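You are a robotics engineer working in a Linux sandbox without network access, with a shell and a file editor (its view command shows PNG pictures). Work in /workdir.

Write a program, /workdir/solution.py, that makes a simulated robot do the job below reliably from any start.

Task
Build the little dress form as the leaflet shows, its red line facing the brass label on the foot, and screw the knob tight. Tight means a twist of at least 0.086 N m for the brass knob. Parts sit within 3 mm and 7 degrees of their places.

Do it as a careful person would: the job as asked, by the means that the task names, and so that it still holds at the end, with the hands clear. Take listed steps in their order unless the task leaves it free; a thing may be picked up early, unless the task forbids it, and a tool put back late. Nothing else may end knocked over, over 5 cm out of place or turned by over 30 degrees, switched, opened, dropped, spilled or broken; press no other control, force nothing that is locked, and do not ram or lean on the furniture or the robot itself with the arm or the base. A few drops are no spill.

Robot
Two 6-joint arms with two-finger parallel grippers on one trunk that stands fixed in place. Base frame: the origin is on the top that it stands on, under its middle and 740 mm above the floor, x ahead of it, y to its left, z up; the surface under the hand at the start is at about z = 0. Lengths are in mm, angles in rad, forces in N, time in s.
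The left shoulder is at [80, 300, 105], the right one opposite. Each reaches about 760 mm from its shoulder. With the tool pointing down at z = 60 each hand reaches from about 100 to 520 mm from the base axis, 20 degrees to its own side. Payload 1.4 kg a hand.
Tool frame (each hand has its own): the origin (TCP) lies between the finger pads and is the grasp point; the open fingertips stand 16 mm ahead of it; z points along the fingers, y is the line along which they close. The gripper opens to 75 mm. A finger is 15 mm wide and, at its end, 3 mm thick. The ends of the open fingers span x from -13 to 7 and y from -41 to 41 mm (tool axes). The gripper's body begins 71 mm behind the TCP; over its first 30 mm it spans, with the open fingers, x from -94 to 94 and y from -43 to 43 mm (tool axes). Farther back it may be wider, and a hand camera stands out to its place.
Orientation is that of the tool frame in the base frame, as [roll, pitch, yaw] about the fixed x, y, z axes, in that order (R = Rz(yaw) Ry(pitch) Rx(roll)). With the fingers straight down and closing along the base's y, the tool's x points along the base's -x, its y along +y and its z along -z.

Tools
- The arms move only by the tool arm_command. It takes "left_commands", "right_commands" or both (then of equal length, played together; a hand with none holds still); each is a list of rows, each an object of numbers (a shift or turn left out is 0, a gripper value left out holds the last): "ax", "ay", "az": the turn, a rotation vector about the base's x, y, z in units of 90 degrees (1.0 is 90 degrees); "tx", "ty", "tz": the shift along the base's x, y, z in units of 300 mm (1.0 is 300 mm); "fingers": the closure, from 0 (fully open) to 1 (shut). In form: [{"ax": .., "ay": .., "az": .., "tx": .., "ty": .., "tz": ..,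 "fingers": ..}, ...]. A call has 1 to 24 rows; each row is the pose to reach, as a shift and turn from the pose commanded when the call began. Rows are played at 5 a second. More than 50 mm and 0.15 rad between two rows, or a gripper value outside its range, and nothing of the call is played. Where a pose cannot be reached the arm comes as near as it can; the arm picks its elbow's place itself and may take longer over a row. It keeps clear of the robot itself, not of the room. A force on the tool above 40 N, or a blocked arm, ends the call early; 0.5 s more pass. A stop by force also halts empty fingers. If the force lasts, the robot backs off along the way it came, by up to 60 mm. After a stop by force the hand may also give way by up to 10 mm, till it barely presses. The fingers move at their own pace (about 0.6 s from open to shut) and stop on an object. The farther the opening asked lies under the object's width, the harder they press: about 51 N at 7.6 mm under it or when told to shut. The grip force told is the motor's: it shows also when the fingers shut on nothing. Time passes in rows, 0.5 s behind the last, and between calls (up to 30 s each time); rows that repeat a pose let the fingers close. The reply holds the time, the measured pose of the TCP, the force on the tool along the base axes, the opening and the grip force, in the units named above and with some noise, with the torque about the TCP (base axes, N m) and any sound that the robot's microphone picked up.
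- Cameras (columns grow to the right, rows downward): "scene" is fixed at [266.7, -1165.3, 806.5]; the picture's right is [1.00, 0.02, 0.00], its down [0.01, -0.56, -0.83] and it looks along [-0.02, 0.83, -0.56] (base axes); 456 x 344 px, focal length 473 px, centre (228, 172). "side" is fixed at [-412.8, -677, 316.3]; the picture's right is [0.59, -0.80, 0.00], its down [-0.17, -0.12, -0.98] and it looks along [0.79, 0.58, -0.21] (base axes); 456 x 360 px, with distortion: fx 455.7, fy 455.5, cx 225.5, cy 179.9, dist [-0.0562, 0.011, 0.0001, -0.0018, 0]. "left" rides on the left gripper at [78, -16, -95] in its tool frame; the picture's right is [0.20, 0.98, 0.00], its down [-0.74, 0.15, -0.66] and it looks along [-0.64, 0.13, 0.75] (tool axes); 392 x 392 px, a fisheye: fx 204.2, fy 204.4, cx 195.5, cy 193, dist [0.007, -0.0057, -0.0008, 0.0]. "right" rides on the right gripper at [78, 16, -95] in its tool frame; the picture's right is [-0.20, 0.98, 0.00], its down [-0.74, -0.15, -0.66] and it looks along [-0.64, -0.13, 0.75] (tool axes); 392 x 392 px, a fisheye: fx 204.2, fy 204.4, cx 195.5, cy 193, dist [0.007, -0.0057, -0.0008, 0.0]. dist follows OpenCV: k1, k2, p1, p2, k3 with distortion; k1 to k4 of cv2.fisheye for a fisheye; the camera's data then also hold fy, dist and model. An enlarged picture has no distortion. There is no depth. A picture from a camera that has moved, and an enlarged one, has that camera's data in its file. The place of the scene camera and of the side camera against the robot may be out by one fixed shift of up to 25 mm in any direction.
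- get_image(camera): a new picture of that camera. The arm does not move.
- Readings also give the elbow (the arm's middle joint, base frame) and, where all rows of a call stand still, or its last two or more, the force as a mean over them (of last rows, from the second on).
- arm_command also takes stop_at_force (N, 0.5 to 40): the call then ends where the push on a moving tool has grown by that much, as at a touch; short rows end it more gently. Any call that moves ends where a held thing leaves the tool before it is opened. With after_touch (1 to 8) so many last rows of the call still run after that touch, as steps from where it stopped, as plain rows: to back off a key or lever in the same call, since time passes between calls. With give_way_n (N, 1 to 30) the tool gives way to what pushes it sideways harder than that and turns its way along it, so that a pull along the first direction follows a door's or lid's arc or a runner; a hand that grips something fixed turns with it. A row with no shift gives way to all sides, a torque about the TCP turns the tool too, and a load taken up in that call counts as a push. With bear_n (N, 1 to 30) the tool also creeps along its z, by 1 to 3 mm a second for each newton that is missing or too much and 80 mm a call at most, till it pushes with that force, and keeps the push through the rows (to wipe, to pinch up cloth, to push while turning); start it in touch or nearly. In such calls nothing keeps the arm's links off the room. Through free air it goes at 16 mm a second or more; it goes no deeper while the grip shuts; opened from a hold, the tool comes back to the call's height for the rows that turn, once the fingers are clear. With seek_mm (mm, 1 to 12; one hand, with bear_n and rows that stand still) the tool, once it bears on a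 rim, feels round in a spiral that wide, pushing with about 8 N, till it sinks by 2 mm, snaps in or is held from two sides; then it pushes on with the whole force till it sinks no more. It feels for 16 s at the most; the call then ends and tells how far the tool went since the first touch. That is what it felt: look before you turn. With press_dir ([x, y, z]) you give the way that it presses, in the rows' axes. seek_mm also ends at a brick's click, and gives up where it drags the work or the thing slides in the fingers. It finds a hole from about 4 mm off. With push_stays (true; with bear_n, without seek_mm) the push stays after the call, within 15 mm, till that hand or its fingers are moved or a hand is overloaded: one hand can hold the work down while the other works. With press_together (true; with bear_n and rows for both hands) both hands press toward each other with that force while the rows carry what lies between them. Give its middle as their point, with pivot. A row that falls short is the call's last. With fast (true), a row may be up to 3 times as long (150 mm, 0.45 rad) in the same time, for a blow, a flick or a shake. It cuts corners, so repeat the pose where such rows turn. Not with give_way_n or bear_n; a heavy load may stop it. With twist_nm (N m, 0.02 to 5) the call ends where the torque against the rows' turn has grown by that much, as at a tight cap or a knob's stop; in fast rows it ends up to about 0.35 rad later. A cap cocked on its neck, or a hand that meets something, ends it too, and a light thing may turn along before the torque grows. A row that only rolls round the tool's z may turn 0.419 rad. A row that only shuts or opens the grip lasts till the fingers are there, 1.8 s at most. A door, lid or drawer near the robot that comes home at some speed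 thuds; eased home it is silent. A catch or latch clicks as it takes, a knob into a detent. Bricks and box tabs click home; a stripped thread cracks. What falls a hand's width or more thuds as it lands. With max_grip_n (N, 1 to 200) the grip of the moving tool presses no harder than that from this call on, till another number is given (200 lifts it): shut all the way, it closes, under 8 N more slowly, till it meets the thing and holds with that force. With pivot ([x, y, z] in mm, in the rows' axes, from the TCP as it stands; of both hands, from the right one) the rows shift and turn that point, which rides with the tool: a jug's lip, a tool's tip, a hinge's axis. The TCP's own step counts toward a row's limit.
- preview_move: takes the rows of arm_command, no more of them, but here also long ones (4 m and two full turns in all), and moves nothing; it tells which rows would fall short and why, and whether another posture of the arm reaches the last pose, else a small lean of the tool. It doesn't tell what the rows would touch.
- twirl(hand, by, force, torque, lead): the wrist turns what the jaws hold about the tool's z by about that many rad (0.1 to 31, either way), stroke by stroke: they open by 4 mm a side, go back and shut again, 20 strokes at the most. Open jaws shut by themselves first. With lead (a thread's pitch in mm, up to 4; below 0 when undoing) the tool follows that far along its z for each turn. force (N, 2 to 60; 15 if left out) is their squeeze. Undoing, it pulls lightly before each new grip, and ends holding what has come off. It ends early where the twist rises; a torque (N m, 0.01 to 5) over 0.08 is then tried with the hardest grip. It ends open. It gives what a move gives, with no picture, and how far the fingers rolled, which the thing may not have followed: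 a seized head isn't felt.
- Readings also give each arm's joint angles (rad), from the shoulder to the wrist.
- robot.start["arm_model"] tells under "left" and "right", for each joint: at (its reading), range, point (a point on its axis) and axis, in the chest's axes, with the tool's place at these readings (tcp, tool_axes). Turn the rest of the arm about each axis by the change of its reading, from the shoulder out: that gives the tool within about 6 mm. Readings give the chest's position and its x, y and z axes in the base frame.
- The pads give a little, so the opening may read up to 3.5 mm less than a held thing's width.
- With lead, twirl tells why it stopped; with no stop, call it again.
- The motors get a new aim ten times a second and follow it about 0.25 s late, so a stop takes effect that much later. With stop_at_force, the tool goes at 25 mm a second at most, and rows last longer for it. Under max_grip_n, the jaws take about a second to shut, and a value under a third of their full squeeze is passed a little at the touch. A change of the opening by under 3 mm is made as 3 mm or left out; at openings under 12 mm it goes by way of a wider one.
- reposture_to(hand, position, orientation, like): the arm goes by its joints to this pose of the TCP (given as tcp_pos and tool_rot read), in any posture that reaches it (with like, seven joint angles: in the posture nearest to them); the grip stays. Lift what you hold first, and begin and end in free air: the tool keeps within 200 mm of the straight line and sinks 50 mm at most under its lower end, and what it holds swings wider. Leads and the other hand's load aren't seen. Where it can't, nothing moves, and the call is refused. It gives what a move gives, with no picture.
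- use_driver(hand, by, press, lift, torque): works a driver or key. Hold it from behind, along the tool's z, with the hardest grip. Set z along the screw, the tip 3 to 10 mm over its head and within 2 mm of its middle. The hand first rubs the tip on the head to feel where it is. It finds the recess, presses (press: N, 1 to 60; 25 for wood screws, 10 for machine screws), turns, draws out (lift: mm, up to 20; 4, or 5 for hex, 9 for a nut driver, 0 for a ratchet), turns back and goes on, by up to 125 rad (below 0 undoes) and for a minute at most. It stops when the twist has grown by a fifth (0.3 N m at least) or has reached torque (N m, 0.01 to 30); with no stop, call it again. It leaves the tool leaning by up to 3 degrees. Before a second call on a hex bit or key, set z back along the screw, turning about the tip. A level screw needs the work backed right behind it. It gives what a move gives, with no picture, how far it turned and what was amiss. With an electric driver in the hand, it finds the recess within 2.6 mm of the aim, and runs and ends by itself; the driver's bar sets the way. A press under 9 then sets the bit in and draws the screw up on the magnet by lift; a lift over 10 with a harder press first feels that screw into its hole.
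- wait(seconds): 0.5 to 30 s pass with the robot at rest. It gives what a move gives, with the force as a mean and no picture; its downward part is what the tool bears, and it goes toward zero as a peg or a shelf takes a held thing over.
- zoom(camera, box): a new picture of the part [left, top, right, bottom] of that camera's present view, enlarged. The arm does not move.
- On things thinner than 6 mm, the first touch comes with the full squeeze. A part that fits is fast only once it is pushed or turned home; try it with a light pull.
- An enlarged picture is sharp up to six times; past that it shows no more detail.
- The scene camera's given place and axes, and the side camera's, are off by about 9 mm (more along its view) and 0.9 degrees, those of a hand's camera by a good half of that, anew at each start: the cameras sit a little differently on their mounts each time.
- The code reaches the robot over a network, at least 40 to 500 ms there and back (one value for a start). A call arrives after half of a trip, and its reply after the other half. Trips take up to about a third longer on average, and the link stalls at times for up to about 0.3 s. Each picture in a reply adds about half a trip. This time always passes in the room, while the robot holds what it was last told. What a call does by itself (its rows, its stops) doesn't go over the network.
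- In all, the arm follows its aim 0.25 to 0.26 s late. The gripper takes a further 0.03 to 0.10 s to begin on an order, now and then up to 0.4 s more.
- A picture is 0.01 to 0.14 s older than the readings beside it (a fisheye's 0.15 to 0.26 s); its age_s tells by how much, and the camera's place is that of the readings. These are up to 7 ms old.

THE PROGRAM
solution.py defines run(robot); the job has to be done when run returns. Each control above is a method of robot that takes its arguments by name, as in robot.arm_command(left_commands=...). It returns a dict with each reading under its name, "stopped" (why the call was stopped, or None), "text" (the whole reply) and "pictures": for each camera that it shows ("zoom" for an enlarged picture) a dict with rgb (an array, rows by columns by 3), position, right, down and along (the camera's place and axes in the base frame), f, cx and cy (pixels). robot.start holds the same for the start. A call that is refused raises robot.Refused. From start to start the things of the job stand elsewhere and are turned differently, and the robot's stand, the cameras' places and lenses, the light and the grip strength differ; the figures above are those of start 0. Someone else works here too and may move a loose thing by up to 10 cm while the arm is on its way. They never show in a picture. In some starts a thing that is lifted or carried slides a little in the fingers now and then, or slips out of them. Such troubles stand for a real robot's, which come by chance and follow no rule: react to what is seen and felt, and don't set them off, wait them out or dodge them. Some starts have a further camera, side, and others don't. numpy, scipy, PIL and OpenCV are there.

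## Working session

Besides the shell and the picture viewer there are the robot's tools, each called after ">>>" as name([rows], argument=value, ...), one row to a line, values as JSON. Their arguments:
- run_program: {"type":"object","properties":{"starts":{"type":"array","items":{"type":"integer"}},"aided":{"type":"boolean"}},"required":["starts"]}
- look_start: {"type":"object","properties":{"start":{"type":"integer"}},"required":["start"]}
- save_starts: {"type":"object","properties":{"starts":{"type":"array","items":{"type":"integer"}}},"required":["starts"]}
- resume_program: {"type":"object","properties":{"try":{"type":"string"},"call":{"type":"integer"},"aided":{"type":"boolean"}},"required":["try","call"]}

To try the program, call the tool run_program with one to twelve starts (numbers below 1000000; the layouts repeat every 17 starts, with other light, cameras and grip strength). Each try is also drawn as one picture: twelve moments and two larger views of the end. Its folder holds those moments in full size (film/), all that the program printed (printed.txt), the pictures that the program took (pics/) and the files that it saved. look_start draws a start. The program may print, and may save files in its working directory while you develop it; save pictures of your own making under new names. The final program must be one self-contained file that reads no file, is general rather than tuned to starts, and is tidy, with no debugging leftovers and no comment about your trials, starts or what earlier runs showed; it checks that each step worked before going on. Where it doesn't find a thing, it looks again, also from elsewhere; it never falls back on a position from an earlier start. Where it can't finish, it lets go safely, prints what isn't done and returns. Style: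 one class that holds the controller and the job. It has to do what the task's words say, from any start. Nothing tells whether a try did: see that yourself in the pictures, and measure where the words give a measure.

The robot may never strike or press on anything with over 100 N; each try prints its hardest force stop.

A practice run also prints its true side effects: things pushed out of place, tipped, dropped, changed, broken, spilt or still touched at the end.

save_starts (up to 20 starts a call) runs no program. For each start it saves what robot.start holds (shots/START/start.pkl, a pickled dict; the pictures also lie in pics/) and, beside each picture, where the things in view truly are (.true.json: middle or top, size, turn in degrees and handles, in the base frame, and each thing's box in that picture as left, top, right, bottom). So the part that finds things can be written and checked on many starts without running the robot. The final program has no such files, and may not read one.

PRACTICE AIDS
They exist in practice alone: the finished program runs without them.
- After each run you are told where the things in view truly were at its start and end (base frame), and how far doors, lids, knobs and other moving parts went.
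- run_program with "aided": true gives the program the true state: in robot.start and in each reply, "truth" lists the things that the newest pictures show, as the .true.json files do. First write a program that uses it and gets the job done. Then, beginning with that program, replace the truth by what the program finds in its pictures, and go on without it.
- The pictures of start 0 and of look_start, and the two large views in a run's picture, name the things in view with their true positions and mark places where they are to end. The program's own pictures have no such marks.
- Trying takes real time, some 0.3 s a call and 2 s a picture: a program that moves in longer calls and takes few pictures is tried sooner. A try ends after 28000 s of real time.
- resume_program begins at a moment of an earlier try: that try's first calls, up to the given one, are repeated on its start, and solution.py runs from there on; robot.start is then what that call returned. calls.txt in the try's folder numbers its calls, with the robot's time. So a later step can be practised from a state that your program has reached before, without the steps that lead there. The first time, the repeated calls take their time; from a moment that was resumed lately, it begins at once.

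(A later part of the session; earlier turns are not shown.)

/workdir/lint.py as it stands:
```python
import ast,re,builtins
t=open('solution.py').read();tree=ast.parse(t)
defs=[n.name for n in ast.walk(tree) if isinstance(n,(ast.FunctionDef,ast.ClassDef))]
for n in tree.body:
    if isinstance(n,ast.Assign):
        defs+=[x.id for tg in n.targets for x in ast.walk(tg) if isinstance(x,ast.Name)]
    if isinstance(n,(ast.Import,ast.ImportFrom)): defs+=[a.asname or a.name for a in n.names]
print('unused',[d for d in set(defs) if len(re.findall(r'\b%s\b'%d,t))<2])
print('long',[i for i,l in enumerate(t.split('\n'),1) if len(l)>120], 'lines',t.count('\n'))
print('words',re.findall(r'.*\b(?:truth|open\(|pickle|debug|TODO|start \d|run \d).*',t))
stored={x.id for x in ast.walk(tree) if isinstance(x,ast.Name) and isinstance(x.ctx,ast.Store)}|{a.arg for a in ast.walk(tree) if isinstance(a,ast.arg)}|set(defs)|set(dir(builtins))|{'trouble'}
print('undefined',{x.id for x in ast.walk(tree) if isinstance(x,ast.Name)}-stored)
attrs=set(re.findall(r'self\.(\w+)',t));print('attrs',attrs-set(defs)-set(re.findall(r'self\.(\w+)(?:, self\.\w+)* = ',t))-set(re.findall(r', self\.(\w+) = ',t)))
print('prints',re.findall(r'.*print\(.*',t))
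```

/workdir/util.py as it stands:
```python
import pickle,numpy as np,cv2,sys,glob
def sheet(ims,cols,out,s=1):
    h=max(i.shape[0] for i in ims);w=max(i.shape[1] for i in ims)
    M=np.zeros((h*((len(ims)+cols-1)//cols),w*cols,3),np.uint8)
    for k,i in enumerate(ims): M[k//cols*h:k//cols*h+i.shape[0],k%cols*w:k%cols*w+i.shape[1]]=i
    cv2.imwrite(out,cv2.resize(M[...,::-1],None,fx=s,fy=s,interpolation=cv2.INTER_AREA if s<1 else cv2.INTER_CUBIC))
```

```bash
cd /workdir && for d in runs/06[1-9]_start* runs/07[0-7]_start*; do [ -f $d/log.txt ] && grep -v '^ *p[0-9]' $d/log.txt | grep -A7 "put_aside ring" | grep -E "put_aside|gap|thud|TRUE ring|press|left the tool" | cut -c1-44 | tr -s ' ' | tr '\n' ';' | sed "s|^|${d:5}: |;s|$|\n|"; done; echo; for d in runs/06[1-9]_start* runs/07[0-7]_start*; do [ -f $d/log.txt ] && grep -h "TRUE.* held" $d/log.txt | awk '{print $3}'; done | sort | uniq -c | sort -rn; ls -d runs/06[1-9]_start* runs/07[0-7]_start* | wc -l
```

```text
069_start107:  125 put_aside ring #88; 148 press (4, 2) 6.2 [ 8.51 -349.7 ; 166 STOPPED stopped in row 2 (right hand; 168 gap 47.8 2.6; 171 STOPPED stopped in row 3 (right hand; 190 put_aside ring #133; 206 press (4, 2) 7.6 [ -76.39 -305.41 ; 225 STOPPED stopped in row 2 (right hand; 227 gap 48.5 1.7; 293 put_aside ring #207; 312 STOPPED stopped in row 1 (right han; 315 STOPPED stopped in row 2 (right han; 322 STOPPED stopped in row 2 (right han; 324 STOPPED stopped (right hand): the h; 324 put_aside ring #226; 328 STOPPED stopped in row 2 (right han; 331 STOPPED stopped in row 2 (right han; 338 STOPPED stopped in row 2 (right han; 339 STOPPED stopped (right hand): the h; 340 put_aside ring #243; 344 STOPPED stopped in row 1 (right han; 350 STOPPED stopped in row 2 (right han; 353 STOPPED stopped in row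 2 (right han; 358 put_aside ring #264; 363 STOPPED stopped in row 2 (right han; 367 STOPPED stopped in row 2 (right han; 369 STOPPED stopped (right hand): the h; 370 STOPPED stopped in row 2 (right han; 375 put_aside ring #283; 377 STOPPED stopped in row 2 (right hand; 379 STOPPED stopped in row 2 (right hand; 382 STOPPED stopped in row 2 (right hand; 384 STOPPED stopped (right hand): the he; 406 put_aside ring #318; 410 STOPPED stopped in row 2 (right han; 414 STOPPED stopped in row 2 (right han; 417 STOPPED stopped in row 1 (right han; 419 STOPPED stopped (right hand): the h; 428 put_aside ring #342; 429 STOPPED stopped in row 1 (right hand; 430 STOPPED stopped (right hand): the he; 432 STOPPED stopped (right hand): the he; 432 STOPPED stopped in row 2 (right hand; 435 STOPPED stopped in row 2 (right hand; 463 put_aside ring #380; 465 STOPPED stopped in row 1 (right han; 467 STOPPED stopped (right hand): the h; 471 STOPPED stopped in row 2 (right han; 472 STOPPED stopped (right hand): the h; 473 STOPPED stopped (right hand): the h; 473 put_aside ring #390; 478 STOPPED stopped in row 3 (right han; 481 STOPPED stopped in row 2 (right han; 482 STOPPED stopped (right hand): the h; 483 STOPPED stopped (right hand): the h; 496 put_aside ring #414; 498 STOPPED stopped in row 2 (right han; 504 STOPPED stopped in row 2 (right han; 506 put_aside ring #424; 508 STOPPED stopped in row 2 (right han; 509 STOPPED stopped (right hand): the h; 510 STOPPED stopped (right hand): the h; 514 STOPPED stopped in row 2 (right han; 516 STOPPED stopped (right hand): the h; 516 put_aside ring #434; 518 STOPPED stopped in row 2 (right han; 521 STOPPED stopped in row 2 (right han; 522 STOPPED stopped (right hand): the h; 523 STOPPED stopped (right hand): the h; 534 put_aside ring #453; 536 STOPPED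 stopped in row 2 (right han; 545 STOPPED stopped in row 2 (right han; 546 STOPPED stopped (right hand): the h; 547 STOPPED stopped (right hand): the h; 547 press (4, 2) 0.7 [ -73.14 -307.85 ;
069_start109:  162 put_aside ring #117; 177 press (4, 2) 3.1 [ 27.98 -138.19 ; 199 gap 47.0 4.1; 202 STOPPED stopped in row 2 (left hand); 204 gap 48.3 2.7; 219 put_aside ring #161; 232 press (4, 2) 9.5 [ -15.93 -137.19 ; 233 press (4, 2) -0.0 [ -15.79 -137.21; 255 gap 27.8 31.8;
070_start118:  144 put_aside ring #114; 146 gap 43.8 6.8; 164 press (4, 2) 12.5 [ 102.31 -326.74; 166 press (4, 2) 7.5 [ 103.27 -327.92 ;
070_start120:  119 put_aside ring #86; 121 STOPPED stopped in row 4 (left hand); 122 gap 43.9 8.0; 138 press (4, 2) 10.1 [-243.98 124.21; 139 press (4, 2) 0.8 [-244.82 126.01 ; 176 put_aside ring #128; 182 gap 44.5 6.2; 192 press (4, 2) 10.3 [-279.23 56.39; 194 press (4, 2) -0.1 [-279.33 56.74;
070_start122:  129 put_aside ring #90; 132 STOPPED stopped in row 3 (right hand; 133 gap 43.3 7.6; 152 press (4, 2) 7.7 [-254.5 215.04 ; 172 gap 47.5 1.6;
077_start157:  133 put_aside ring #91; 135 STOPPED stopped in row 4 (right hand; 136 SOUND heard: thud; 136 gap 43.3 0.0; 144 TRUE ring held [138.99 116.97 130.2;
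077_start162:  181 put_aside ring #120; 184 gap 44.1 7.7; 193 STOPPED stopped in row 11 (right han; 193 SOUND heard: thud;

     23 knob
     20 plate
     20 disc
     17 neck
     13 shoulder
     12 ring
     11 waist
     11 seat
     11 midriff
     10 bust
      9 sleeve
      8 hip
119
```

```bash
cd /workdir && cat mk && ./mk && python lint.py; wc -l solution.py; cp solution.py final_077.py; head -60 solution.py
```

```text
#!/bin/bash
cat src/[a-z]_*.py "$@" > solution.py
unused ['__init__']
long [] lines 2115
words []
undefined set()
attrs set()
prints ["        print(f'Seeking the {name} again: it', 'has left the hand.' if name in self.holder else 'may have moved.')", "                print(f'Done: knob at {twist:.2f} N m, sections within {shift:.1f} mm and {turn / DEG:.1f} degrees.')", '                print(f\'Not done: {trouble}.\', f\'Not on the stack: {", ".join(left)}.\' if left else \'\')']
2115 solution.py
"""Builds the little dress form on its iron foot and screws the brass knob tight.

The hand cameras match shape models of the parts to their pictures.  One Kalman filter holds the
poses of all parts together with the errors of both arms, so every look also calibrates the arm.
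Lengths are in mm, angles in rad, and poses are 4 x 4 matrices.  A part's own frame has its origin
in the middle of its underside, z up, x along its length, and its front toward -y.
"""
from types import SimpleNamespace as Record

import cv2
import numpy as np
from scipy.ndimage import median_filter
from scipy.spatial import ConvexHull
from scipy.spatial.transform import Rotation

DEG = np.pi / 180
DOWN = np.array([0, 0, -1])

# ---------------------------------------------------------------- the robot

SIDES = {'left': 1, 'right': -1}
JOINT_ZERO = np.array([0, 0, 90, 90, 90, 0]) * DEG
JOINT_LOW = np.array([-2.583, -1.536, 0.035, -1.536, 0.035, -2.059])
JOINT_HIGH = np.array([3.019, 2.059, 3.054, 1.536, 3.107, 2.059])
JOINT_POINTS = np.array([[60, 300, 64], [80, 300, 105], [80, 300, 369], [325, 300, 429], [325, 300, 355],
                         [325, 300, 319.7]])
JOINT_AXES = np.array([[0, 0, -1], [0, 1, 0], [0, 1, 0], [0, 1, 0], [1, 0, 0], [0, 0, 1]])
TOOL_POINT = np.array([281, 300, 188.7])
JOINT_LAG = np.array([7.5, 18, 11, 10, 9.5, 9.5]) * 1e-3  # how far friction keeps a joint behind its aim
JOINT_PLAY = np.array([3, 0.5, 0, 0, 1, 1]) * 1e-3  # how far a link stays behind its motor
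CAMERA_MOUNT = {'left': (78, -16, -94.8, -0.5997, -0.4879, 1.3036),
                'right': (78, 16, -94.8, -0.5154, -0.6325, 1.6898)}
# Balls (x, y, z, radius) that fill the left arm's links in their zero posture, the hand and a finger.
LINK_BALLS = [[(60, 300, 35, 46), (70, 300, 100, 46)],
              [(80, 300, z, 36) for z in (155, 205, 255, 310)] + [(80, 300, 369, 46)],
              [(105, 300, 405, 48)] + [(x, 300, 429, 35) for x in (150, 195, 240, 285)],
              [(325, 300, 429, 40), (350, 300, 390, 40), (365, 300, 355, 44)],
              [(325, 300, 345, 36), (409, 300, 365, 45)]]
WRIST, HAND = 11, 17  # where these begin among an arm's balls
HAND_BALLS = ([(85, -18, -106, 21), (5, -4, -114, 12), (30, -9, -112, 12), (55, -13, -110, 12), (-44, 0, -108, 34),
               (-44, 0, -140, 34), (-80, 0, -98, 24)]
              + [(x, y, -74, 18) for x in (-80, -45, -10) for y in (-30, 0, 30)])
FINGER_BALLS = [(2, 2, 13.5, 3.5), (-4, 2, 13.5, 3.5), (0, 4, 3, 5.5), (-12, 4, 2, 5.5), (-1, 7, -12, 8),
                (-22, 7, -10, 8), (-3, 10, -30, 11), (-22, 10, -28, 11), (-42, 10, -30, 11), (-7, 14, -52, 15),
                (-35, 14, -52, 15), (-62, 14, -52, 15), (-85, 14, -56, 15)]
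BODY_BALLS = np.array([(70, y, 100, 56) for y in (-300, 300)]
                      + [(64, y, 21, 48) for y in (-375, -300, -225, 225, 300, 375)]
                      + [(26 - 0.39 * z, 0, z, 38) for z in range(0, 600, 40)] + [(-20, 0, 20, 60)])
FINGER = [(-62, 46, 13, -40), (-20, 23, 8, -17), (0, 13, 4, -7), (16, 6, 1.5, -1)]  # z, half width and thickness, x
PARKED = np.array([-0.75, -0.45, 1.35, 0.95, 1.57, 0])  # joint angles that keep an arm out of the other's way
FISHEYE_RIM = 222  # the radius of a hand camera's picture, in pixels
OPEN_GAP = 75.0

# What is estimated of each arm: where it lies in the filter's state, its expected value and its spread.
OFFSETS, STAND, SAG, MOUNT, WOBBLE = slice(0, 6), slice(6, 12), slice(12, 15), slice(15, 21), slice(21, 27)
ARM_MEAN = np.r_[0, 0.008, [0] * 8, -0.019, 0, 1.7e-5, 2.3e-5, 4.5e-5, [0] * 12]
ARM_SPREAD = np.r_[0.008, 0.008, 0.01, 0.055, 0.04, 0.04, 25, 12, 12, 0.003, 0.005, 0.001, [1.5e-5] * 3,
                   3, 3.5, 6, [0.006] * 3, [0.55] * 3, [0.002] * 3]

# ---------------------------------------------------------------- the parts
```

>>> run_program(starts=[1012,1013,1014,1015,1016,1017,1018,1019,1020,1021,1022,1023])

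```text
start 1012: the program ran to its end; ended at 1940 s after 1440 calls; force stops 0; side effects: none; picture: runs/078_start1012/film.png
truly, at the start (base frame, mm): iron foot middle [318.0, -103.0, 42.0], turned 5.0 degrees; felt ring middle [149.0, -372.0, 9.0], turned -1.0 degrees; turned sleeve middle [430.0, -61.0, 18.0], turned 61.0 degrees; oval plate middle [453.0, -164.0, 11.0], turned -78.0 degrees; seat section middle [344.0, 318.0, 18.0], turned 79.0 degrees; hip section middle [502.0, -285.0, 19.0], turned 102.0 degrees; waist section middle [342.0, 209.0, 18.0], turned 164.0 degrees; midriff section middle [420.0, -469.0, 18.0], turned 27.0 degrees; bust section middle [119.0, 146.0, 20.0], turned 149.0 degrees; shoulder section middle [379.0, -303.0, 36.0], turned -97.0 degrees; neck section middle [161.0, -55.0, 9.0], turned 106.0 degrees; neck disc middle [330.0, 34.0, 5.0], turned 172.0 degrees; brass knob middle [393.0, 107.0, 11.0], turned -86.0 degrees; leaflet middle [653.0, 226.0, 133.0], turned -90.0 degrees; figure card middle [658.0, -186.0, 120.0], turned -86.0 degrees
truly, at the end (base frame, mm): iron foot middle [318.0, -103.0, 42.0], turned 5.0 degrees; felt ring middle [319.0, -103.0, 29.0], turned 45.0 degrees; turned sleeve middle [319.0, -102.0, 56.0], turned 55.0 degrees; oval plate middle [319.0, -102.0, 85.0], turned -176.0 degrees; seat section middle [318.0, -100.0, 104.0], turned 3.0 degrees; hip section middle [318.0, -100.0, 131.0], turned 1.0 degrees; waist section middle [318.0, -101.0, 158.0], turned 3.0 degrees; midriff section middle [318.0, -103.0, 184.0], turned 3.0 degrees; bust section middle [319.0, -104.0, 212.0], turned 3.0 degrees; shoulder section middle [319.0, -103.0, 258.0], turned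 5.0 degrees; neck section middle [319.0, -101.0, 262.0], turned 56.0 degrees; neck disc middle [318.0, -102.0, 276.0], turned -143.0 degrees; brass knob middle [318.0, -101.0, 295.0], turned 110.0 degrees
Seeking the ring again: it has left the hand.
Done: knob at 0.20 N m, sections within 0.3 mm and 3.8 degrees.

start 1013: the program ran to its end; ended at 2367 s after 1497 calls; force stops 0; side effects: none; picture: runs/078_start1013/film.png
truly, at the start (base frame, mm): iron foot middle [134.0, 128.0, 42.0], turned -157.0 degrees; felt ring middle [330.0, -180.0, 9.0], turned -92.0 degrees; turned sleeve middle [267.0, 74.0, 18.0], turned -105.0 degrees; oval plate middle [372.0, -41.0, 11.0], turned -35.0 degrees; seat section middle [244.0, 582.0, 18.0], turned -34.0 degrees; hip section middle [438.0, -158.0, 19.0], turned -77.0 degrees; waist section middle [273.0, 269.0, 18.0], turned -77.0 degrees; midriff section middle [342.0, 110.0, 18.0], turned 116.0 degrees; bust section middle [421.0, 450.0, 20.0], turned 180.0 degrees; shoulder section middle [182.0, -29.0, 36.0], turned -55.0 degrees; neck section middle [424.0, 114.0, 9.0], turned -75.0 degrees; neck disc middle [160.0, 255.0, 5.0], turned -74.0 degrees; brass knob middle [482.0, 83.0, 11.0], turned -145.0 degrees; leaflet middle [609.0, 470.0, 133.0], turned -90.0 degrees; figure card middle [620.0, -58.0, 120.0], turned -90.0 degrees
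truly, at the end (base frame, mm): iron foot middle [134.0, 128.0, 42.0], turned -158.0 degrees; felt ring middle [134.0, 128.0, 29.0], turned -26.0 degrees; turned sleeve middle [134.0, 128.0, 56.0], turned -103.0 degrees; oval plate middle [134.0, 128.0, 85.0], turned 23.0 degrees; seat section middle [135.0, 126.0, 104.0], turned -156.0 degrees; hip section middle [135.0, 126.0, 131.0], turned -158.0 degrees; waist section middle [135.0, 126.0, 158.0], turned -158.0 degrees; midriff section middle [134.0, 128.0, 184.0], turned -157.0 degrees; bust section middle [133.0, 130.0, 212.0], turned -157.0 degrees; shoulder section middle [134.0, 129.0, 258.0], turned -157.0 degrees; neck section middle [134.0, 127.0, 262.0], turned -30.0 degrees; neck disc middle [135.0, 127.0, 276.0], turned -134.0 degrees; brass knob middle [134.0, 127.0, 295.0], turned -135.0 degrees
Seeking the hip again: it has left the hand.
Seeking the bust again: it has left the hand.
Seeking the neck again: it has left the hand.
Done: knob at 0.16 N m, sections within 0.8 mm and 1.2 degrees.

start 1014: the program ran to its end; ended at 1898 s after 1371 calls; force stops 0; side effects: none; picture: runs/078_start1014/film.png
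truly, at the start (base frame, mm): iron foot middle [325.0, -13.0, 42.0], turned -88.0 degrees; felt ring middle [316.0, -376.0, 9.0], turned 156.0 degrees; turned sleeve middle [148.0, 212.0, 18.0], turned 122.0 degrees; oval plate middle [409.0, -238.0, 11.0], turned 86.0 degrees; seat section middle [267.0, 452.0, 18.0], turned 150.0 degrees; hip section middle [307.0, -169.0, 19.0], turned -179.0 degrees; waist section middle [186.0, 117.0, 18.0], turned 145.0 degrees; midriff section middle [519.0, -9.0, 18.0], turned -143.0 degrees; bust section middle [424.0, 309.0, 20.0], turned -79.0 degrees; shoulder section middle [182.0, -77.0, 36.0], turned 91.0 degrees; neck section middle [339.0, 255.0, 9.0], turned 159.0 degrees; neck disc middle [382.0, 82.0, 5.0], turned -5.0 degrees; brass knob middle [430.0, 150.0, 11.0], turned -17.0 degrees; figure card middle [550.0, -241.0, 120.0], turned -90.0 degrees; leaflet middle [579.0, 297.0, 133.0], turned -88.0 degrees
truly, at the end (base frame, mm): iron foot middle [325.0, -13.0, 42.0], turned -88.0 degrees; felt ring middle [324.0, -13.0, 29.0], turned -145.0 degrees; turned sleeve middle [325.0, -13.0, 56.0], turned 27.0 degrees; oval plate middle [325.0, -13.0, 85.0], turned 94.0 degrees; seat section middle [326.0, -13.0, 104.0], turned -85.0 degrees; hip section middle [326.0, -13.0, 131.0], turned -87.0 degrees; waist section middle [325.0, -13.0, 158.0], turned -87.0 degrees; midriff section middle [323.0, -12.0, 184.0], turned -88.0 degrees; bust section middle [321.0, -12.0, 212.0], turned -89.0 degrees; shoulder section middle [323.0, -12.0, 258.0], turned -89.0 degrees; neck section middle [324.0, -12.0, 262.0], turned 141.0 degrees; neck disc middle [324.0, -12.0, 276.0], turned 0.0 degrees; brass knob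 middle [325.0, -12.0, 295.0], turned -171.0 degrees
Seeking the plate again: it may have moved.
Seeking the midriff again: it may have moved.
Seeking the shoulder again: it has left the hand.
Done: knob at 0.18 N m, sections within 1.4 mm and 2.9 degrees.

start 1015: the program ran to its end; ended at 1897 s after 1393 calls; force stops 0; side effects: none; picture: runs/078_start1015/film.png
truly, at the start (base frame, mm): iron foot middle [184.0, -38.0, 42.0], turned 40.0 degrees; felt ring middle [399.0, -31.0, 9.0], turned 1.0 degrees; turned sleeve middle [241.0, 135.0, 18.0], turned 38.0 degrees; oval plate middle [31.0, -118.0, 11.0], turned 101.0 degrees; seat section middle [241.0, 423.0, 18.0], turned -95.0 degrees; hip section middle [177.0, -370.0, 19.0], turned 145.0 degrees; waist section middle [340.0, 207.0, 18.0], turned -132.0 degrees; midriff section middle [362.0, -274.0, 18.0], turned 52.0 degrees; bust section middle [335.0, 328.0, 20.0], turned -118.0 degrees; shoulder section middle [204.0, -184.0, 36.0], turned 9.0 degrees; neck section middle [105.0, 144.0, 9.0], turned -83.0 degrees; neck disc middle [334.0, 96.0, 5.0], turned 69.0 degrees; brass knob middle [386.0, -115.0, 11.0], turned 68.0 degrees; leaflet middle [559.0, 320.0, 133.0], turned -90.0 degrees; figure card middle [567.0, -195.0, 120.0], turned -92.0 degrees
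truly, at the end (base frame, mm): iron foot middle [184.0, -38.0, 42.0], turned 40.0 degrees; felt ring middle [184.0, -38.0, 29.0], turned -12.0 degrees; turned sleeve middle [185.0, -38.0, 56.0], turned 24.0 degrees; oval plate middle [184.0, -38.0, 85.0], turned 43.0 degrees; seat section middle [182.0, -37.0, 104.0], turned 43.0 degrees; hip section middle [182.0, -37.0, 131.0], turned 40.0 degrees; waist section middle [183.0, -38.0, 158.0], turned 41.0 degrees; midriff section middle [184.0, -39.0, 184.0], turned 40.0 degrees; bust section middle [186.0, -40.0, 212.0], turned 40.0 degrees; shoulder section middle [185.0, -40.0, 258.0], turned 40.0 degrees; neck section middle [184.0, -39.0, 262.0], turned 166.0 degrees; neck disc middle [183.0, -39.0, 276.0], turned 55.0 degrees; brass knob middle [184.0, -38.0, 295.0], turned 110.0 degrees
Done: knob at 0.15 N m, sections within 1.3 mm and 3.8 degrees.

start 1016: the program ran to its end; ended at 1941 s after 1249 calls; force stops 0; side effects: none; picture: runs/078_start1016/film.png
truly, at the start (base frame, mm): iron foot middle [298.0, 233.0, 42.0], turned -90.0 degrees; felt ring middle [233.0, 15.0, 9.0], turned -71.0 degrees; turned sleeve middle [459.0, 181.0, 18.0], turned 88.0 degrees; oval plate middle [402.0, 84.0, 11.0], turned 103.0 degrees; seat section middle [361.0, 446.0, 18.0], turned -113.0 degrees; hip section middle [132.0, 43.0, 19.0], turned 32.0 degrees; waist section middle [483.0, 303.0, 18.0], turned 51.0 degrees; midriff section middle [260.0, -226.0, 18.0], turned -131.0 degrees; bust section middle [482.0, 444.0, 20.0], turned -92.0 degrees; shoulder section middle [487.0, -88.0, 36.0], turned 2.0 degrees; neck section middle [309.0, 338.0, 9.0], turned 100.0 degrees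; neck disc middle [198.0, 313.0, 5.0], turned 162.0 degrees; brass knob middle [510.0, 85.0, 11.0], turned 115.0 degrees; leaflet middle [659.0, 420.0, 133.0], turned -90.0 degrees; figure card middle [668.0, -142.0, 120.0], turned -93.0 degrees
truly, at the end (base frame, mm): iron foot middle [298.0, 233.0, 42.0], turned -90.0 degrees; felt ring middle [298.0, 233.0, 29.0], turned -17.0 degrees; turned sleeve middle [298.0, 232.0, 56.0], turned 91.0 degrees; oval plate middle [297.0, 233.0, 85.0], turned 90.0 degrees; seat section middle [299.0, 232.0, 104.0], turned -91.0 degrees; hip section middle [299.0, 232.0, 131.0], turned -93.0 degrees; waist section middle [298.0, 232.0, 158.0], turned -93.0 degrees; midriff section middle [296.0, 233.0, 184.0], turned -91.0 degrees; bust section middle [294.0, 232.0, 212.0], turned -89.0 degrees; shoulder section middle [295.0, 233.0, 258.0], turned -89.0 degrees; neck section middle [296.0, 233.0, 262.0], turned 133.0 degrees; neck disc middle [297.0, 232.0, 276.0], turned 121.0 degrees; brass knob middle [297.0, 233.0, 295.0], turned 134.0 degrees
Done: knob at 0.18 N m, sections within 1.2 mm and 3.2 degrees.

start 1017: the program ran to its end; ended at 2881 s after 1611 calls; force stops 0; side effects: none; picture: runs/078_start1017/film.png
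truly, at the start (base frame, mm): iron foot middle [392.0, 109.0, 42.0], turned 81.0 degrees; felt ring middle [175.0, 79.0, 9.0], turned -136.0 degrees; turned sleeve middle [479.0, -9.0, 18.0], turned -49.0 degrees; oval plate middle [259.0, -217.0, 11.0], turned -134.0 degrees; seat section middle [387.0, 436.0, 18.0], turned 118.0 degrees; hip section middle [403.0, -275.0, 19.0], turned -78.0 degrees; waist section middle [204.0, 191.0, 18.0], turned 70.0 degrees; midriff section middle [464.0, -88.0, 18.0], turned 176.0 degrees; bust section middle [268.0, 364.0, 20.0], turned -109.0 degrees; shoulder section middle [294.0, -47.0, 36.0], turned -25.0 degrees; neck section middle [424.0, 230.0, 9.0], turned 68.0 degrees; neck disc middle [410.0, 319.0, 5.0], turned -122.0 degrees; brass knob middle [523.0, 221.0, 11.0], turned -39.0 degrees; leaflet middle [571.0, 523.0, 133.0], turned -89.0 degrees; figure card middle [634.0, -91.0, 120.0], turned -91.0 degrees
truly, at the end (base frame, mm): iron foot middle [392.0, 109.0, 42.0], turned 81.0 degrees; felt ring middle [393.0, 109.0, 29.0], turned -179.0 degrees; turned sleeve middle [392.0, 109.0, 56.0], turned -44.0 degrees; oval plate middle [392.0, 109.0, 85.0], turned -100.0 degrees; seat section middle [389.0, 109.0, 104.0], turned 81.0 degrees; hip section middle [389.0, 109.0, 131.0], turned 79.0 degrees; waist section middle [390.0, 109.0, 158.0], turned 77.0 degrees; midriff section middle [392.0, 109.0, 184.0], turned 77.0 degrees; bust section middle [394.0, 109.0, 212.0], turned 78.0 degrees; shoulder section middle [393.0, 109.0, 258.0], turned 80.0 degrees; neck section middle [391.0, 109.0, 262.0], turned 23.0 degrees; neck disc middle [390.0, 109.0, 276.0], turned -111.0 degrees; brass knob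 middle [391.0, 109.0, 295.0], turned -147.0 degrees
Seeking the knob again: it may have moved.
Seeking the ring again: it has left the hand.
Seeking the ring again: it may have moved.
Seeking the hip again: it has left the hand.
Done: knob at 0.18 N m, sections within 0.8 mm and 3.3 degrees.

start 1018: the program ran to its end; ended at 2329 s after 1300 calls; force stops 0; side effects: none; picture: runs/078_start1018/film.png
truly, at the start (base frame, mm): iron foot middle [274.0, 119.0, 42.0], turned -2.0 degrees; felt ring middle [117.0, 68.0, 9.0], turned 39.0 degrees; turned sleeve middle [452.0, 278.0, 18.0], turned 31.0 degrees; oval plate middle [446.0, -287.0, 11.0], turned -118.0 degrees; seat section middle [336.0, 309.0, 18.0], turned -57.0 degrees; hip section middle [301.0, -14.0, 19.0], turned -163.0 degrees; waist section middle [424.0, -26.0, 18.0], turned -179.0 degrees; midriff section middle [229.0, -156.0, 18.0], turned 15.0 degrees; bust section middle [408.0, 437.0, 20.0], turned -94.0 degrees; shoulder section middle [217.0, -359.0, 36.0], turned 6.0 degrees; neck section middle [205.0, 13.0, 9.0], turned 135.0 degrees; neck disc middle [439.0, 129.0, 5.0], turned -165.0 degrees; brass knob middle [329.0, -89.0, 11.0], turned -165.0 degrees; leaflet middle [605.0, 363.0, 133.0], turned -90.0 degrees; figure card middle [611.0, -60.0, 120.0], turned -86.0 degrees
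truly, at the end (base frame, mm): iron foot middle [274.0, 119.0, 42.0], turned -2.0 degrees; felt ring middle [274.0, 119.0, 29.0], turned 19.0 degrees; turned sleeve middle [274.0, 119.0, 56.0], turned -11.0 degrees; oval plate middle [274.0, 118.0, 85.0], turned 177.0 degrees; seat section middle [274.0, 120.0, 104.0], turned -1.0 degrees; hip section middle [274.0, 120.0, 131.0], turned -3.0 degrees; waist section middle [275.0, 119.0, 158.0], turned -3.0 degrees; midriff section middle [275.0, 117.0, 184.0], turned -2.0 degrees; bust section middle [275.0, 115.0, 212.0], turned -1.0 degrees; shoulder section middle [275.0, 116.0, 258.0], turned -1.0 degrees; neck section middle [276.0, 118.0, 262.0], turned 166.0 degrees; neck disc middle [276.0, 117.0, 276.0], turned -60.0 degrees; brass knob middle [275.0, 118.0, 295.0], turned -118.0 degrees
Seeking the plate again: it may have moved.
Done: knob at 0.19 N m, sections within 1.1 mm and 1.5 degrees.

start 1019: the program ran to its end; ended at 2715 s after 1455 calls; force stops 0; side effects: none; picture: runs/078_start1019/film.png
truly, at the start (base frame, mm): iron foot middle [377.0, 244.0, 42.0], turned 0.0 degrees; felt ring middle [473.0, -82.0, 9.0], turned -11.0 degrees; turned sleeve middle [431.0, 485.0, 18.0], turned 114.0 degrees; oval plate middle [416.0, -207.0, 11.0], turned -91.0 degrees; seat section middle [218.0, 269.0, 18.0], turned 9.0 degrees; hip section middle [342.0, 98.0, 19.0], turned -167.0 degrees; waist section middle [455.0, 38.0, 18.0], turned 56.0 degrees; midriff section middle [163.0, -89.0, 18.0], turned -19.0 degrees; bust section middle [502.0, 241.0, 20.0], turned 127.0 degrees; shoulder section middle [209.0, 123.0, 36.0], turned -169.0 degrees; neck section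 middle [532.0, 121.0, 9.0], turned 60.0 degrees; neck disc middle [324.0, 365.0, 5.0], turned -75.0 degrees; brass knob middle [386.0, -70.0, 11.0], turned -138.0 degrees; leaflet middle [663.0, 401.0, 133.0], turned -89.0 degrees; figure card middle [650.0, -97.0, 120.0], turned -97.0 degrees
truly, at the end (base frame, mm): iron foot middle [377.0, 244.0, 42.0], turned 0.0 degrees; felt ring middle [377.0, 244.0, 29.0], turned 15.0 degrees; turned sleeve middle [377.0, 243.0, 56.0], turned 55.0 degrees; oval plate middle [377.0, 243.0, 85.0], turned 1.0 degrees; seat section middle [376.0, 245.0, 104.0], turned 1.0 degrees; hip section middle [376.0, 245.0, 131.0], turned -1.0 degrees; waist section middle [376.0, 244.0, 158.0], turned 0.0 degrees; midriff section middle [376.0, 242.0, 184.0], turned 0.0 degrees; bust section middle [375.0, 240.0, 212.0], turned 1.0 degrees; shoulder section middle [376.0, 241.0, 258.0], turned 0.0 degrees; neck section middle [376.0, 244.0, 262.0], turned 72.0 degrees; neck disc middle [376.0, 243.0, 276.0], turned 0.0 degrees; brass knob middle [376.0, 243.0, 295.0], turned -146.0 degrees
Seeking the sleeve again: it may have moved.
Done: knob at 0.24 N m, sections within 1.5 mm and 1.5 degrees.

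start 1020: the program ran to its end; ended at 1917 s after 1275 calls; force stops 0; side effects: none; picture: runs/078_start1020/film.png
truly, at the start (base frame, mm): iron foot middle [349.0, -125.0, 42.0], turned 43.0 degrees; felt ring middle [518.0, -171.0, 9.0], turned -58.0 degrees; turned sleeve middle [225.0, -64.0, 18.0], turned 122.0 degrees; oval plate middle [243.0, 67.0, 11.0], turned -122.0 degrees; seat section middle [385.0, 365.0, 18.0], turned 20.0 degrees; hip section middle [407.0, -287.0, 19.0], turned 139.0 degrees; waist section middle [551.0, -76.0, 18.0], turned 98.0 degrees; midriff section middle [185.0, -246.0, 18.0], turned 168.0 degrees; bust section middle [465.0, 114.0, 20.0], turned -89.0 degrees; shoulder section middle [197.0, -402.0, 36.0], turned -118.0 degrees; neck section middle [334.0, 228.0, 9.0], turned 90.0 degrees; neck disc middle [510.0, 232.0, 5.0], turned 18.0 degrees; brass knob middle [377.0, -394.0, 11.0], turned -67.0 degrees; leaflet middle [655.0, 259.0, 133.0], turned -91.0 degrees; figure card middle [667.0, -283.0, 120.0], turned -93.0 degrees
truly, at the end (base frame, mm): iron foot middle [349.0, -125.0, 42.0], turned 42.0 degrees; felt ring middle [350.0, -125.0, 29.0], turned -44.0 degrees; turned sleeve middle [350.0, -126.0, 56.0], turned 126.0 degrees; oval plate middle [349.0, -124.0, 85.0], turned -138.0 degrees; seat section middle [348.0, -122.0, 104.0], turned 41.0 degrees; hip section middle [348.0, -122.0, 131.0], turned 39.0 degrees; waist section middle [349.0, -123.0, 158.0], turned 38.0 degrees; midriff section middle [350.0, -125.0, 184.0], turned 39.0 degrees; bust section middle [351.0, -126.0, 212.0], turned 40.0 degrees; shoulder section middle [350.0, -126.0, 258.0], turned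 42.0 degrees; neck section middle [349.0, -125.0, 262.0], turned 47.0 degrees; neck disc middle [348.0, -124.0, 276.0], turned -6.0 degrees; brass knob middle [349.0, -124.0, 295.0], turned -171.0 degrees
Done: knob at 0.21 N m, sections within 0.6 mm and 3.4 degrees.

start 1021: the program ran to its end; ended at 2132 s after 1321 calls; force stops 0; side effects: none; picture: runs/078_start1021/film.png
truly, at the start (base frame, mm): iron foot middle [261.0, 35.0, 42.0], turned -140.0 degrees; felt ring middle [528.0, 95.0, 9.0], turned -1.0 degrees; turned sleeve middle [250.0, 184.0, 18.0], turned -48.0 degrees; oval plate middle [228.0, -146.0, 11.0], turned -134.0 degrees; seat section middle [381.0, 430.0, 18.0], turned -6.0 degrees; hip section middle [471.0, -51.0, 19.0], turned 40.0 degrees; waist section middle [434.0, 177.0, 18.0], turned -107.0 degrees; midriff section middle [152.0, -297.0, 18.0], turned 78.0 degrees; bust section middle [328.0, 192.0, 20.0], turned 77.0 degrees; shoulder section middle [419.0, 68.0, 36.0], turned 152.0 degrees; neck section middle [242.0, 334.0, 9.0], turned 20.0 degrees; neck disc middle [392.0, 361.0, 5.0], turned -14.0 degrees; brass knob middle [381.0, -77.0, 11.0], turned 53.0 degrees; leaflet middle [633.0, 379.0, 133.0], turned -85.0 degrees; figure card middle [649.0, -138.0, 120.0], turned -99.0 degrees
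truly, at the end (base frame, mm): iron foot middle [262.0, 35.0, 42.0], turned -141.0 degrees; felt ring middle [261.0, 35.0, 29.0], turned -12.0 degrees; turned sleeve middle [261.0, 35.0, 56.0], turned -72.0 degrees; oval plate middle [261.0, 35.0, 85.0], turned -138.0 degrees; seat section middle [263.0, 34.0, 104.0], turned -136.0 degrees; hip section middle [263.0, 34.0, 131.0], turned -139.0 degrees; waist section middle [263.0, 35.0, 158.0], turned -138.0 degrees; midriff section middle [261.0, 36.0, 184.0], turned -138.0 degrees; bust section middle [260.0, 38.0, 212.0], turned -140.0 degrees; shoulder section middle [260.0, 38.0, 258.0], turned -140.0 degrees; neck section middle [262.0, 37.0, 262.0], turned -77.0 degrees; neck disc middle [262.0, 35.0, 276.0], turned -57.0 degrees; brass knob middle [262.0, 36.0, 295.0], turned 125.0 degrees
Seeking the ring again: it has left the hand.
Done: knob at 0.18 N m, sections within 1.1 mm and 3.6 degrees.

start 1022: the program ran to its end; ended at 2131 s after 1579 calls; force stops 0; side effects: none; picture: runs/078_start1022/film.png
truly, at the start (base frame, mm): iron foot middle [324.0, 233.0, 42.0], turned -167.0 degrees; felt ring middle [382.0, 5.0, 9.0], turned 169.0 degrees; turned sleeve middle [426.0, 113.0, 18.0], turned 175.0 degrees; oval plate middle [180.0, -22.0, 11.0], turned -76.0 degrees; seat section middle [360.0, 421.0, 18.0], turned -158.0 degrees; hip section middle [422.0, -152.0, 19.0], turned -18.0 degrees; waist section middle [462.0, 279.0, 18.0], turned -83.0 degrees; midriff section middle [270.0, -158.0, 18.0], turned -13.0 degrees; bust section middle [237.0, 367.0, 20.0], turned -4.0 degrees; shoulder section middle [256.0, -251.0, 36.0], turned -14.0 degrees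; neck section middle [211.0, 87.0, 9.0], turned -103.0 degrees; neck disc middle [198.0, 214.0, 5.0], turned 35.0 degrees; brass knob middle [481.0, 144.0, 11.0], turned -117.0 degrees; figure card middle [595.0, -188.0, 120.0], turned -93.0 degrees; leaflet middle [643.0, 451.0, 133.0], turned -92.0 degrees
truly, at the end (base frame, mm): iron foot middle [324.0, 233.0, 42.0], turned -167.0 degrees; felt ring middle [325.0, 233.0, 29.0], turned -158.0 degrees; turned sleeve middle [324.0, 232.0, 56.0], turned -176.0 degrees; oval plate middle [324.0, 233.0, 85.0], turned 12.0 degrees; seat section middle [325.0, 230.0, 104.0], turned -168.0 degrees; hip section middle [325.0, 230.0, 131.0], turned -169.0 degrees; waist section middle [325.0, 231.0, 158.0], turned -169.0 degrees; midriff section middle [325.0, 233.0, 184.0], turned -168.0 degrees; bust section middle [325.0, 234.0, 212.0], turned -167.0 degrees; shoulder section middle [325.0, 233.0, 258.0], turned -165.0 degrees; neck section middle [326.0, 232.0, 262.0], turned -37.0 degrees; neck disc middle [326.0, 231.0, 276.0], turned 117.0 degrees; brass knob middle [325.0, 231.0, 295.0], turned 136.0 degrees
Seeking the shoulder again: it has left the hand.
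Done: knob at 0.16 N m, sections within 1.4 mm and 2.4 degrees.

start 1023: the program ran to its end; ended at 2671 s after 1474 calls; force stops 0; side effects: none; picture: runs/078_start1023/film.png
truly, at the start (base frame, mm): iron foot middle [221.0, 195.0, 42.0], turned -150.0 degrees; felt ring middle [489.0, 79.0, 9.0], turned -88.0 degrees; turned sleeve middle [468.0, 207.0, 18.0], turned 9.0 degrees; oval plate middle [223.0, 24.0, 11.0], turned 8.0 degrees; seat section middle [257.0, 469.0, 18.0], turned 86.0 degrees; hip section middle [421.0, -103.0, 19.0], turned -77.0 degrees; waist section middle [398.0, 93.0, 18.0], turned -102.0 degrees; midriff section middle [161.0, -173.0, 18.0], turned -85.0 degrees; bust section middle [379.0, 211.0, 20.0], turned -117.0 degrees; shoulder section middle [280.0, -279.0, 36.0], turned 5.0 degrees; neck section middle [552.0, 155.0, 9.0], turned 63.0 degrees; neck disc middle [305.0, 336.0, 5.0], turned -30.0 degrees; brass knob middle [308.0, 18.0, 11.0], turned 32.0 degrees; leaflet middle [665.0, 429.0, 133.0], turned -90.0 degrees; figure card middle [652.0, -71.0, 120.0], turned -96.0 degrees
truly, at the end (base frame, mm): iron foot middle [221.0, 195.0, 42.0], turned -150.0 degrees; felt ring middle [222.0, 195.0, 29.0], turned -48.0 degrees; turned sleeve middle [222.0, 195.0, 56.0], turned 17.0 degrees; oval plate middle [222.0, 195.0, 85.0], turned 29.0 degrees; seat section middle [223.0, 193.0, 104.0], turned -150.0 degrees; hip section middle [223.0, 194.0, 131.0], turned -150.0 degrees; waist section middle [222.0, 194.0, 158.0], turned -150.0 degrees; midriff section middle [221.0, 196.0, 184.0], turned -150.0 degrees; bust section middle [220.0, 198.0, 212.0], turned -150.0 degrees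; shoulder section middle [351.0, 89.0, 19.0], turned 20.0 degrees; neck section middle [353.0, 84.0, 19.0], turned -169.0 degrees; neck disc middle [358.0, 71.0, 16.0], turned -27.0 degrees; brass knob middle [366.0, 48.0, 11.0], turned 58.0 degrees
Seeking the knob again: it may have moved.
Seeking the knob again: it may have moved.
Seeking the knob again: it may have moved.
Not done: the knob cannot be put on the stack. Not on the stack: knob.
```

View /workdir/runs/078_start1023/film.png

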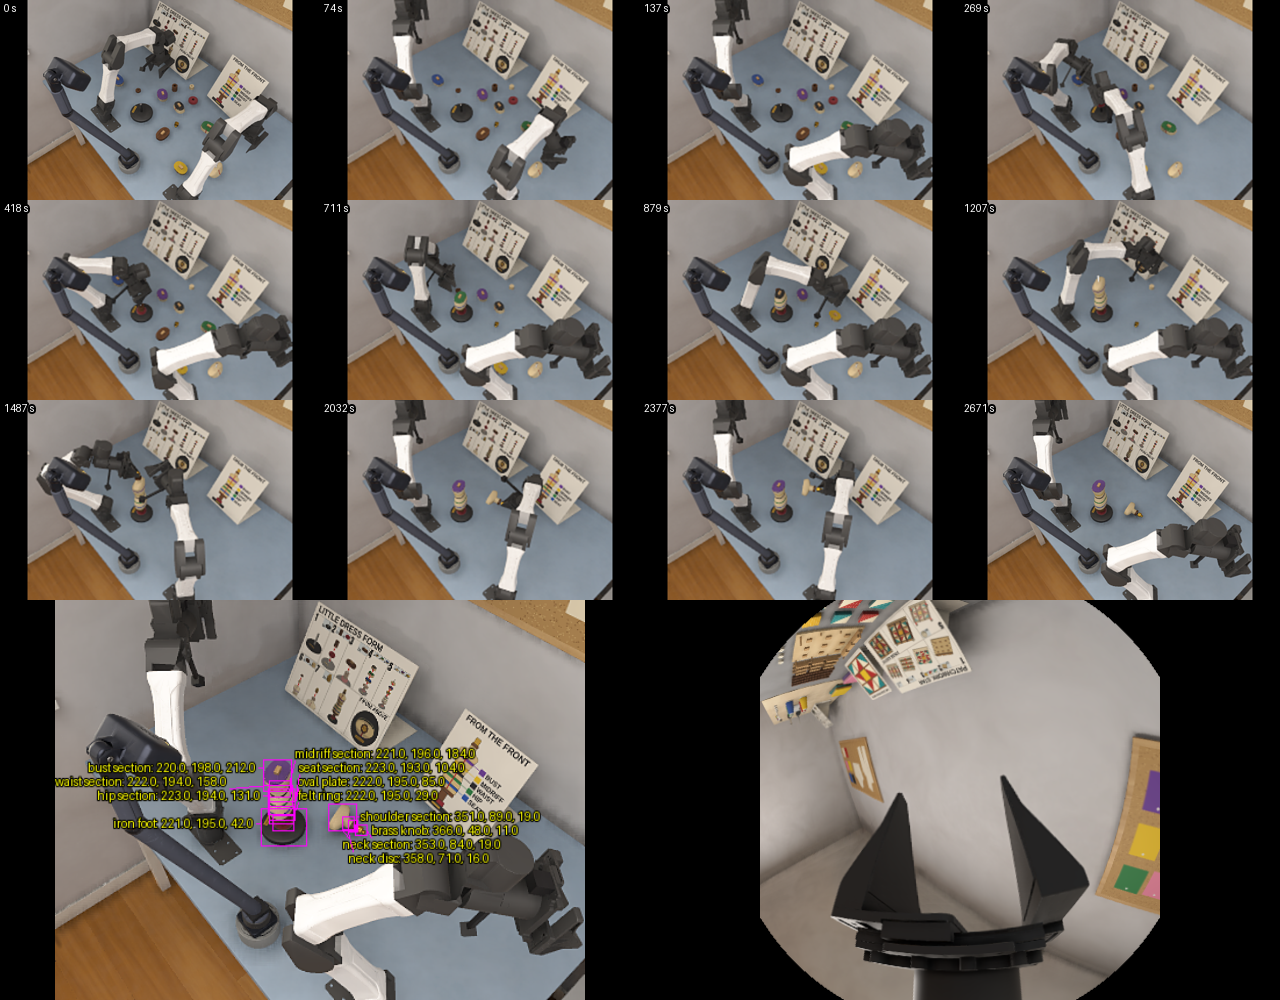

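```bash
cd /workdir; ls runs/078_start1023 runs/078_start1023/film; ls runs/078_start1023/pics | wc -l; ls runs/078_start1023/pics | tail -80 | tr '\n' ' '; wc -l runs/078_start1023/calls.txt; head -5 runs/078_start1023/calls.txt | cut -c1-400; cat sh.py
```

```text
runs/078_start1023:
calls.txt
film
film.png
pics
printed.txt
solution.py

runs/078_start1023/film:
00_0s.png
01_74s.png
02_137s.png
03_269s.png
04_418s.png
05_711s.png
06_879s.png
07_1207s.png
08_1487s.png
09_2032s.png
10_2377s.png
11_2671s.png
892
868_zoom.json 868_zoom.png 872_zoom.json 872_zoom.png 876_left.json 876_left.png 878_zoom.json 878_zoom.png 881_zoom.json 881_zoom.png 882_zoom.json 882_zoom.png 890_zoom.json 890_zoom.png 891_zoom.json 891_zoom.png 896_zoom.json 896_zoom.png 897_zoom.json 897_zoom.png 902_zoom.json 902_zoom.png 903_zoom.json 903_zoom.png 910_zoom.json 910_zoom.png 911_zoom.json 911_zoom.png 915_right.json 915_right.png 917_zoom.json 917_zoom.png 920_zoom.json 920_zoom.png 924_zoom.json 924_zoom.png 926_right.json 926_right.png 928_zoom.json 928_zoom.png 930_zoom.json 930_zoom.png 931_zoom.json 931_zoom.png 932_zoom.json 932_zoom.png 933_zoom.json 933_zoom.png 934_zoom.json 934_zoom.png 939_right.json 939_right.png 941_zoom.json 941_zoom.png 952_right.json 952_right.png 954_zoom.json 954_zoom.png 957_zoom.json 957_zoom.png 961_zoom.json 961_zoom.png 965_right.json 965_right.png 967_zoom.json 967_zoom.png 969_zoom.json 969_zoom.png 970_zoom.json 970_zoom.png 992_zoom.json 992_zoom.png 993_zoom.json 993_zoom.png 994_zoom.json 994_zoom.png 995_zoom.json 995_zoom.png 996_zoom.json 996_zoom.png 1474 runs/078_start1023/calls.txt
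1 1.0 s reposture_to
2 1.4 s get_image
3 3.8 s arm_command
4 5.0 s reposture_to
5 5.4 s get_image
import sys,glob,cv2
from util import sheet
ims=[];d=None
for a in sys.argv[1:]:
    if '_' in a: d='runs/%03d_start%s'%(int(a.split('_')[0]),a.split('_')[1])
    else: ims.append(cv2.imread('%s/p%03d.jpg'%(d,int(a)))[...,::-1])
sheet(ims,min(3,len(ims)) if len(ims)!=4 else 2,'v/a.png',0.66 if len(ims)>2 else 1)
```

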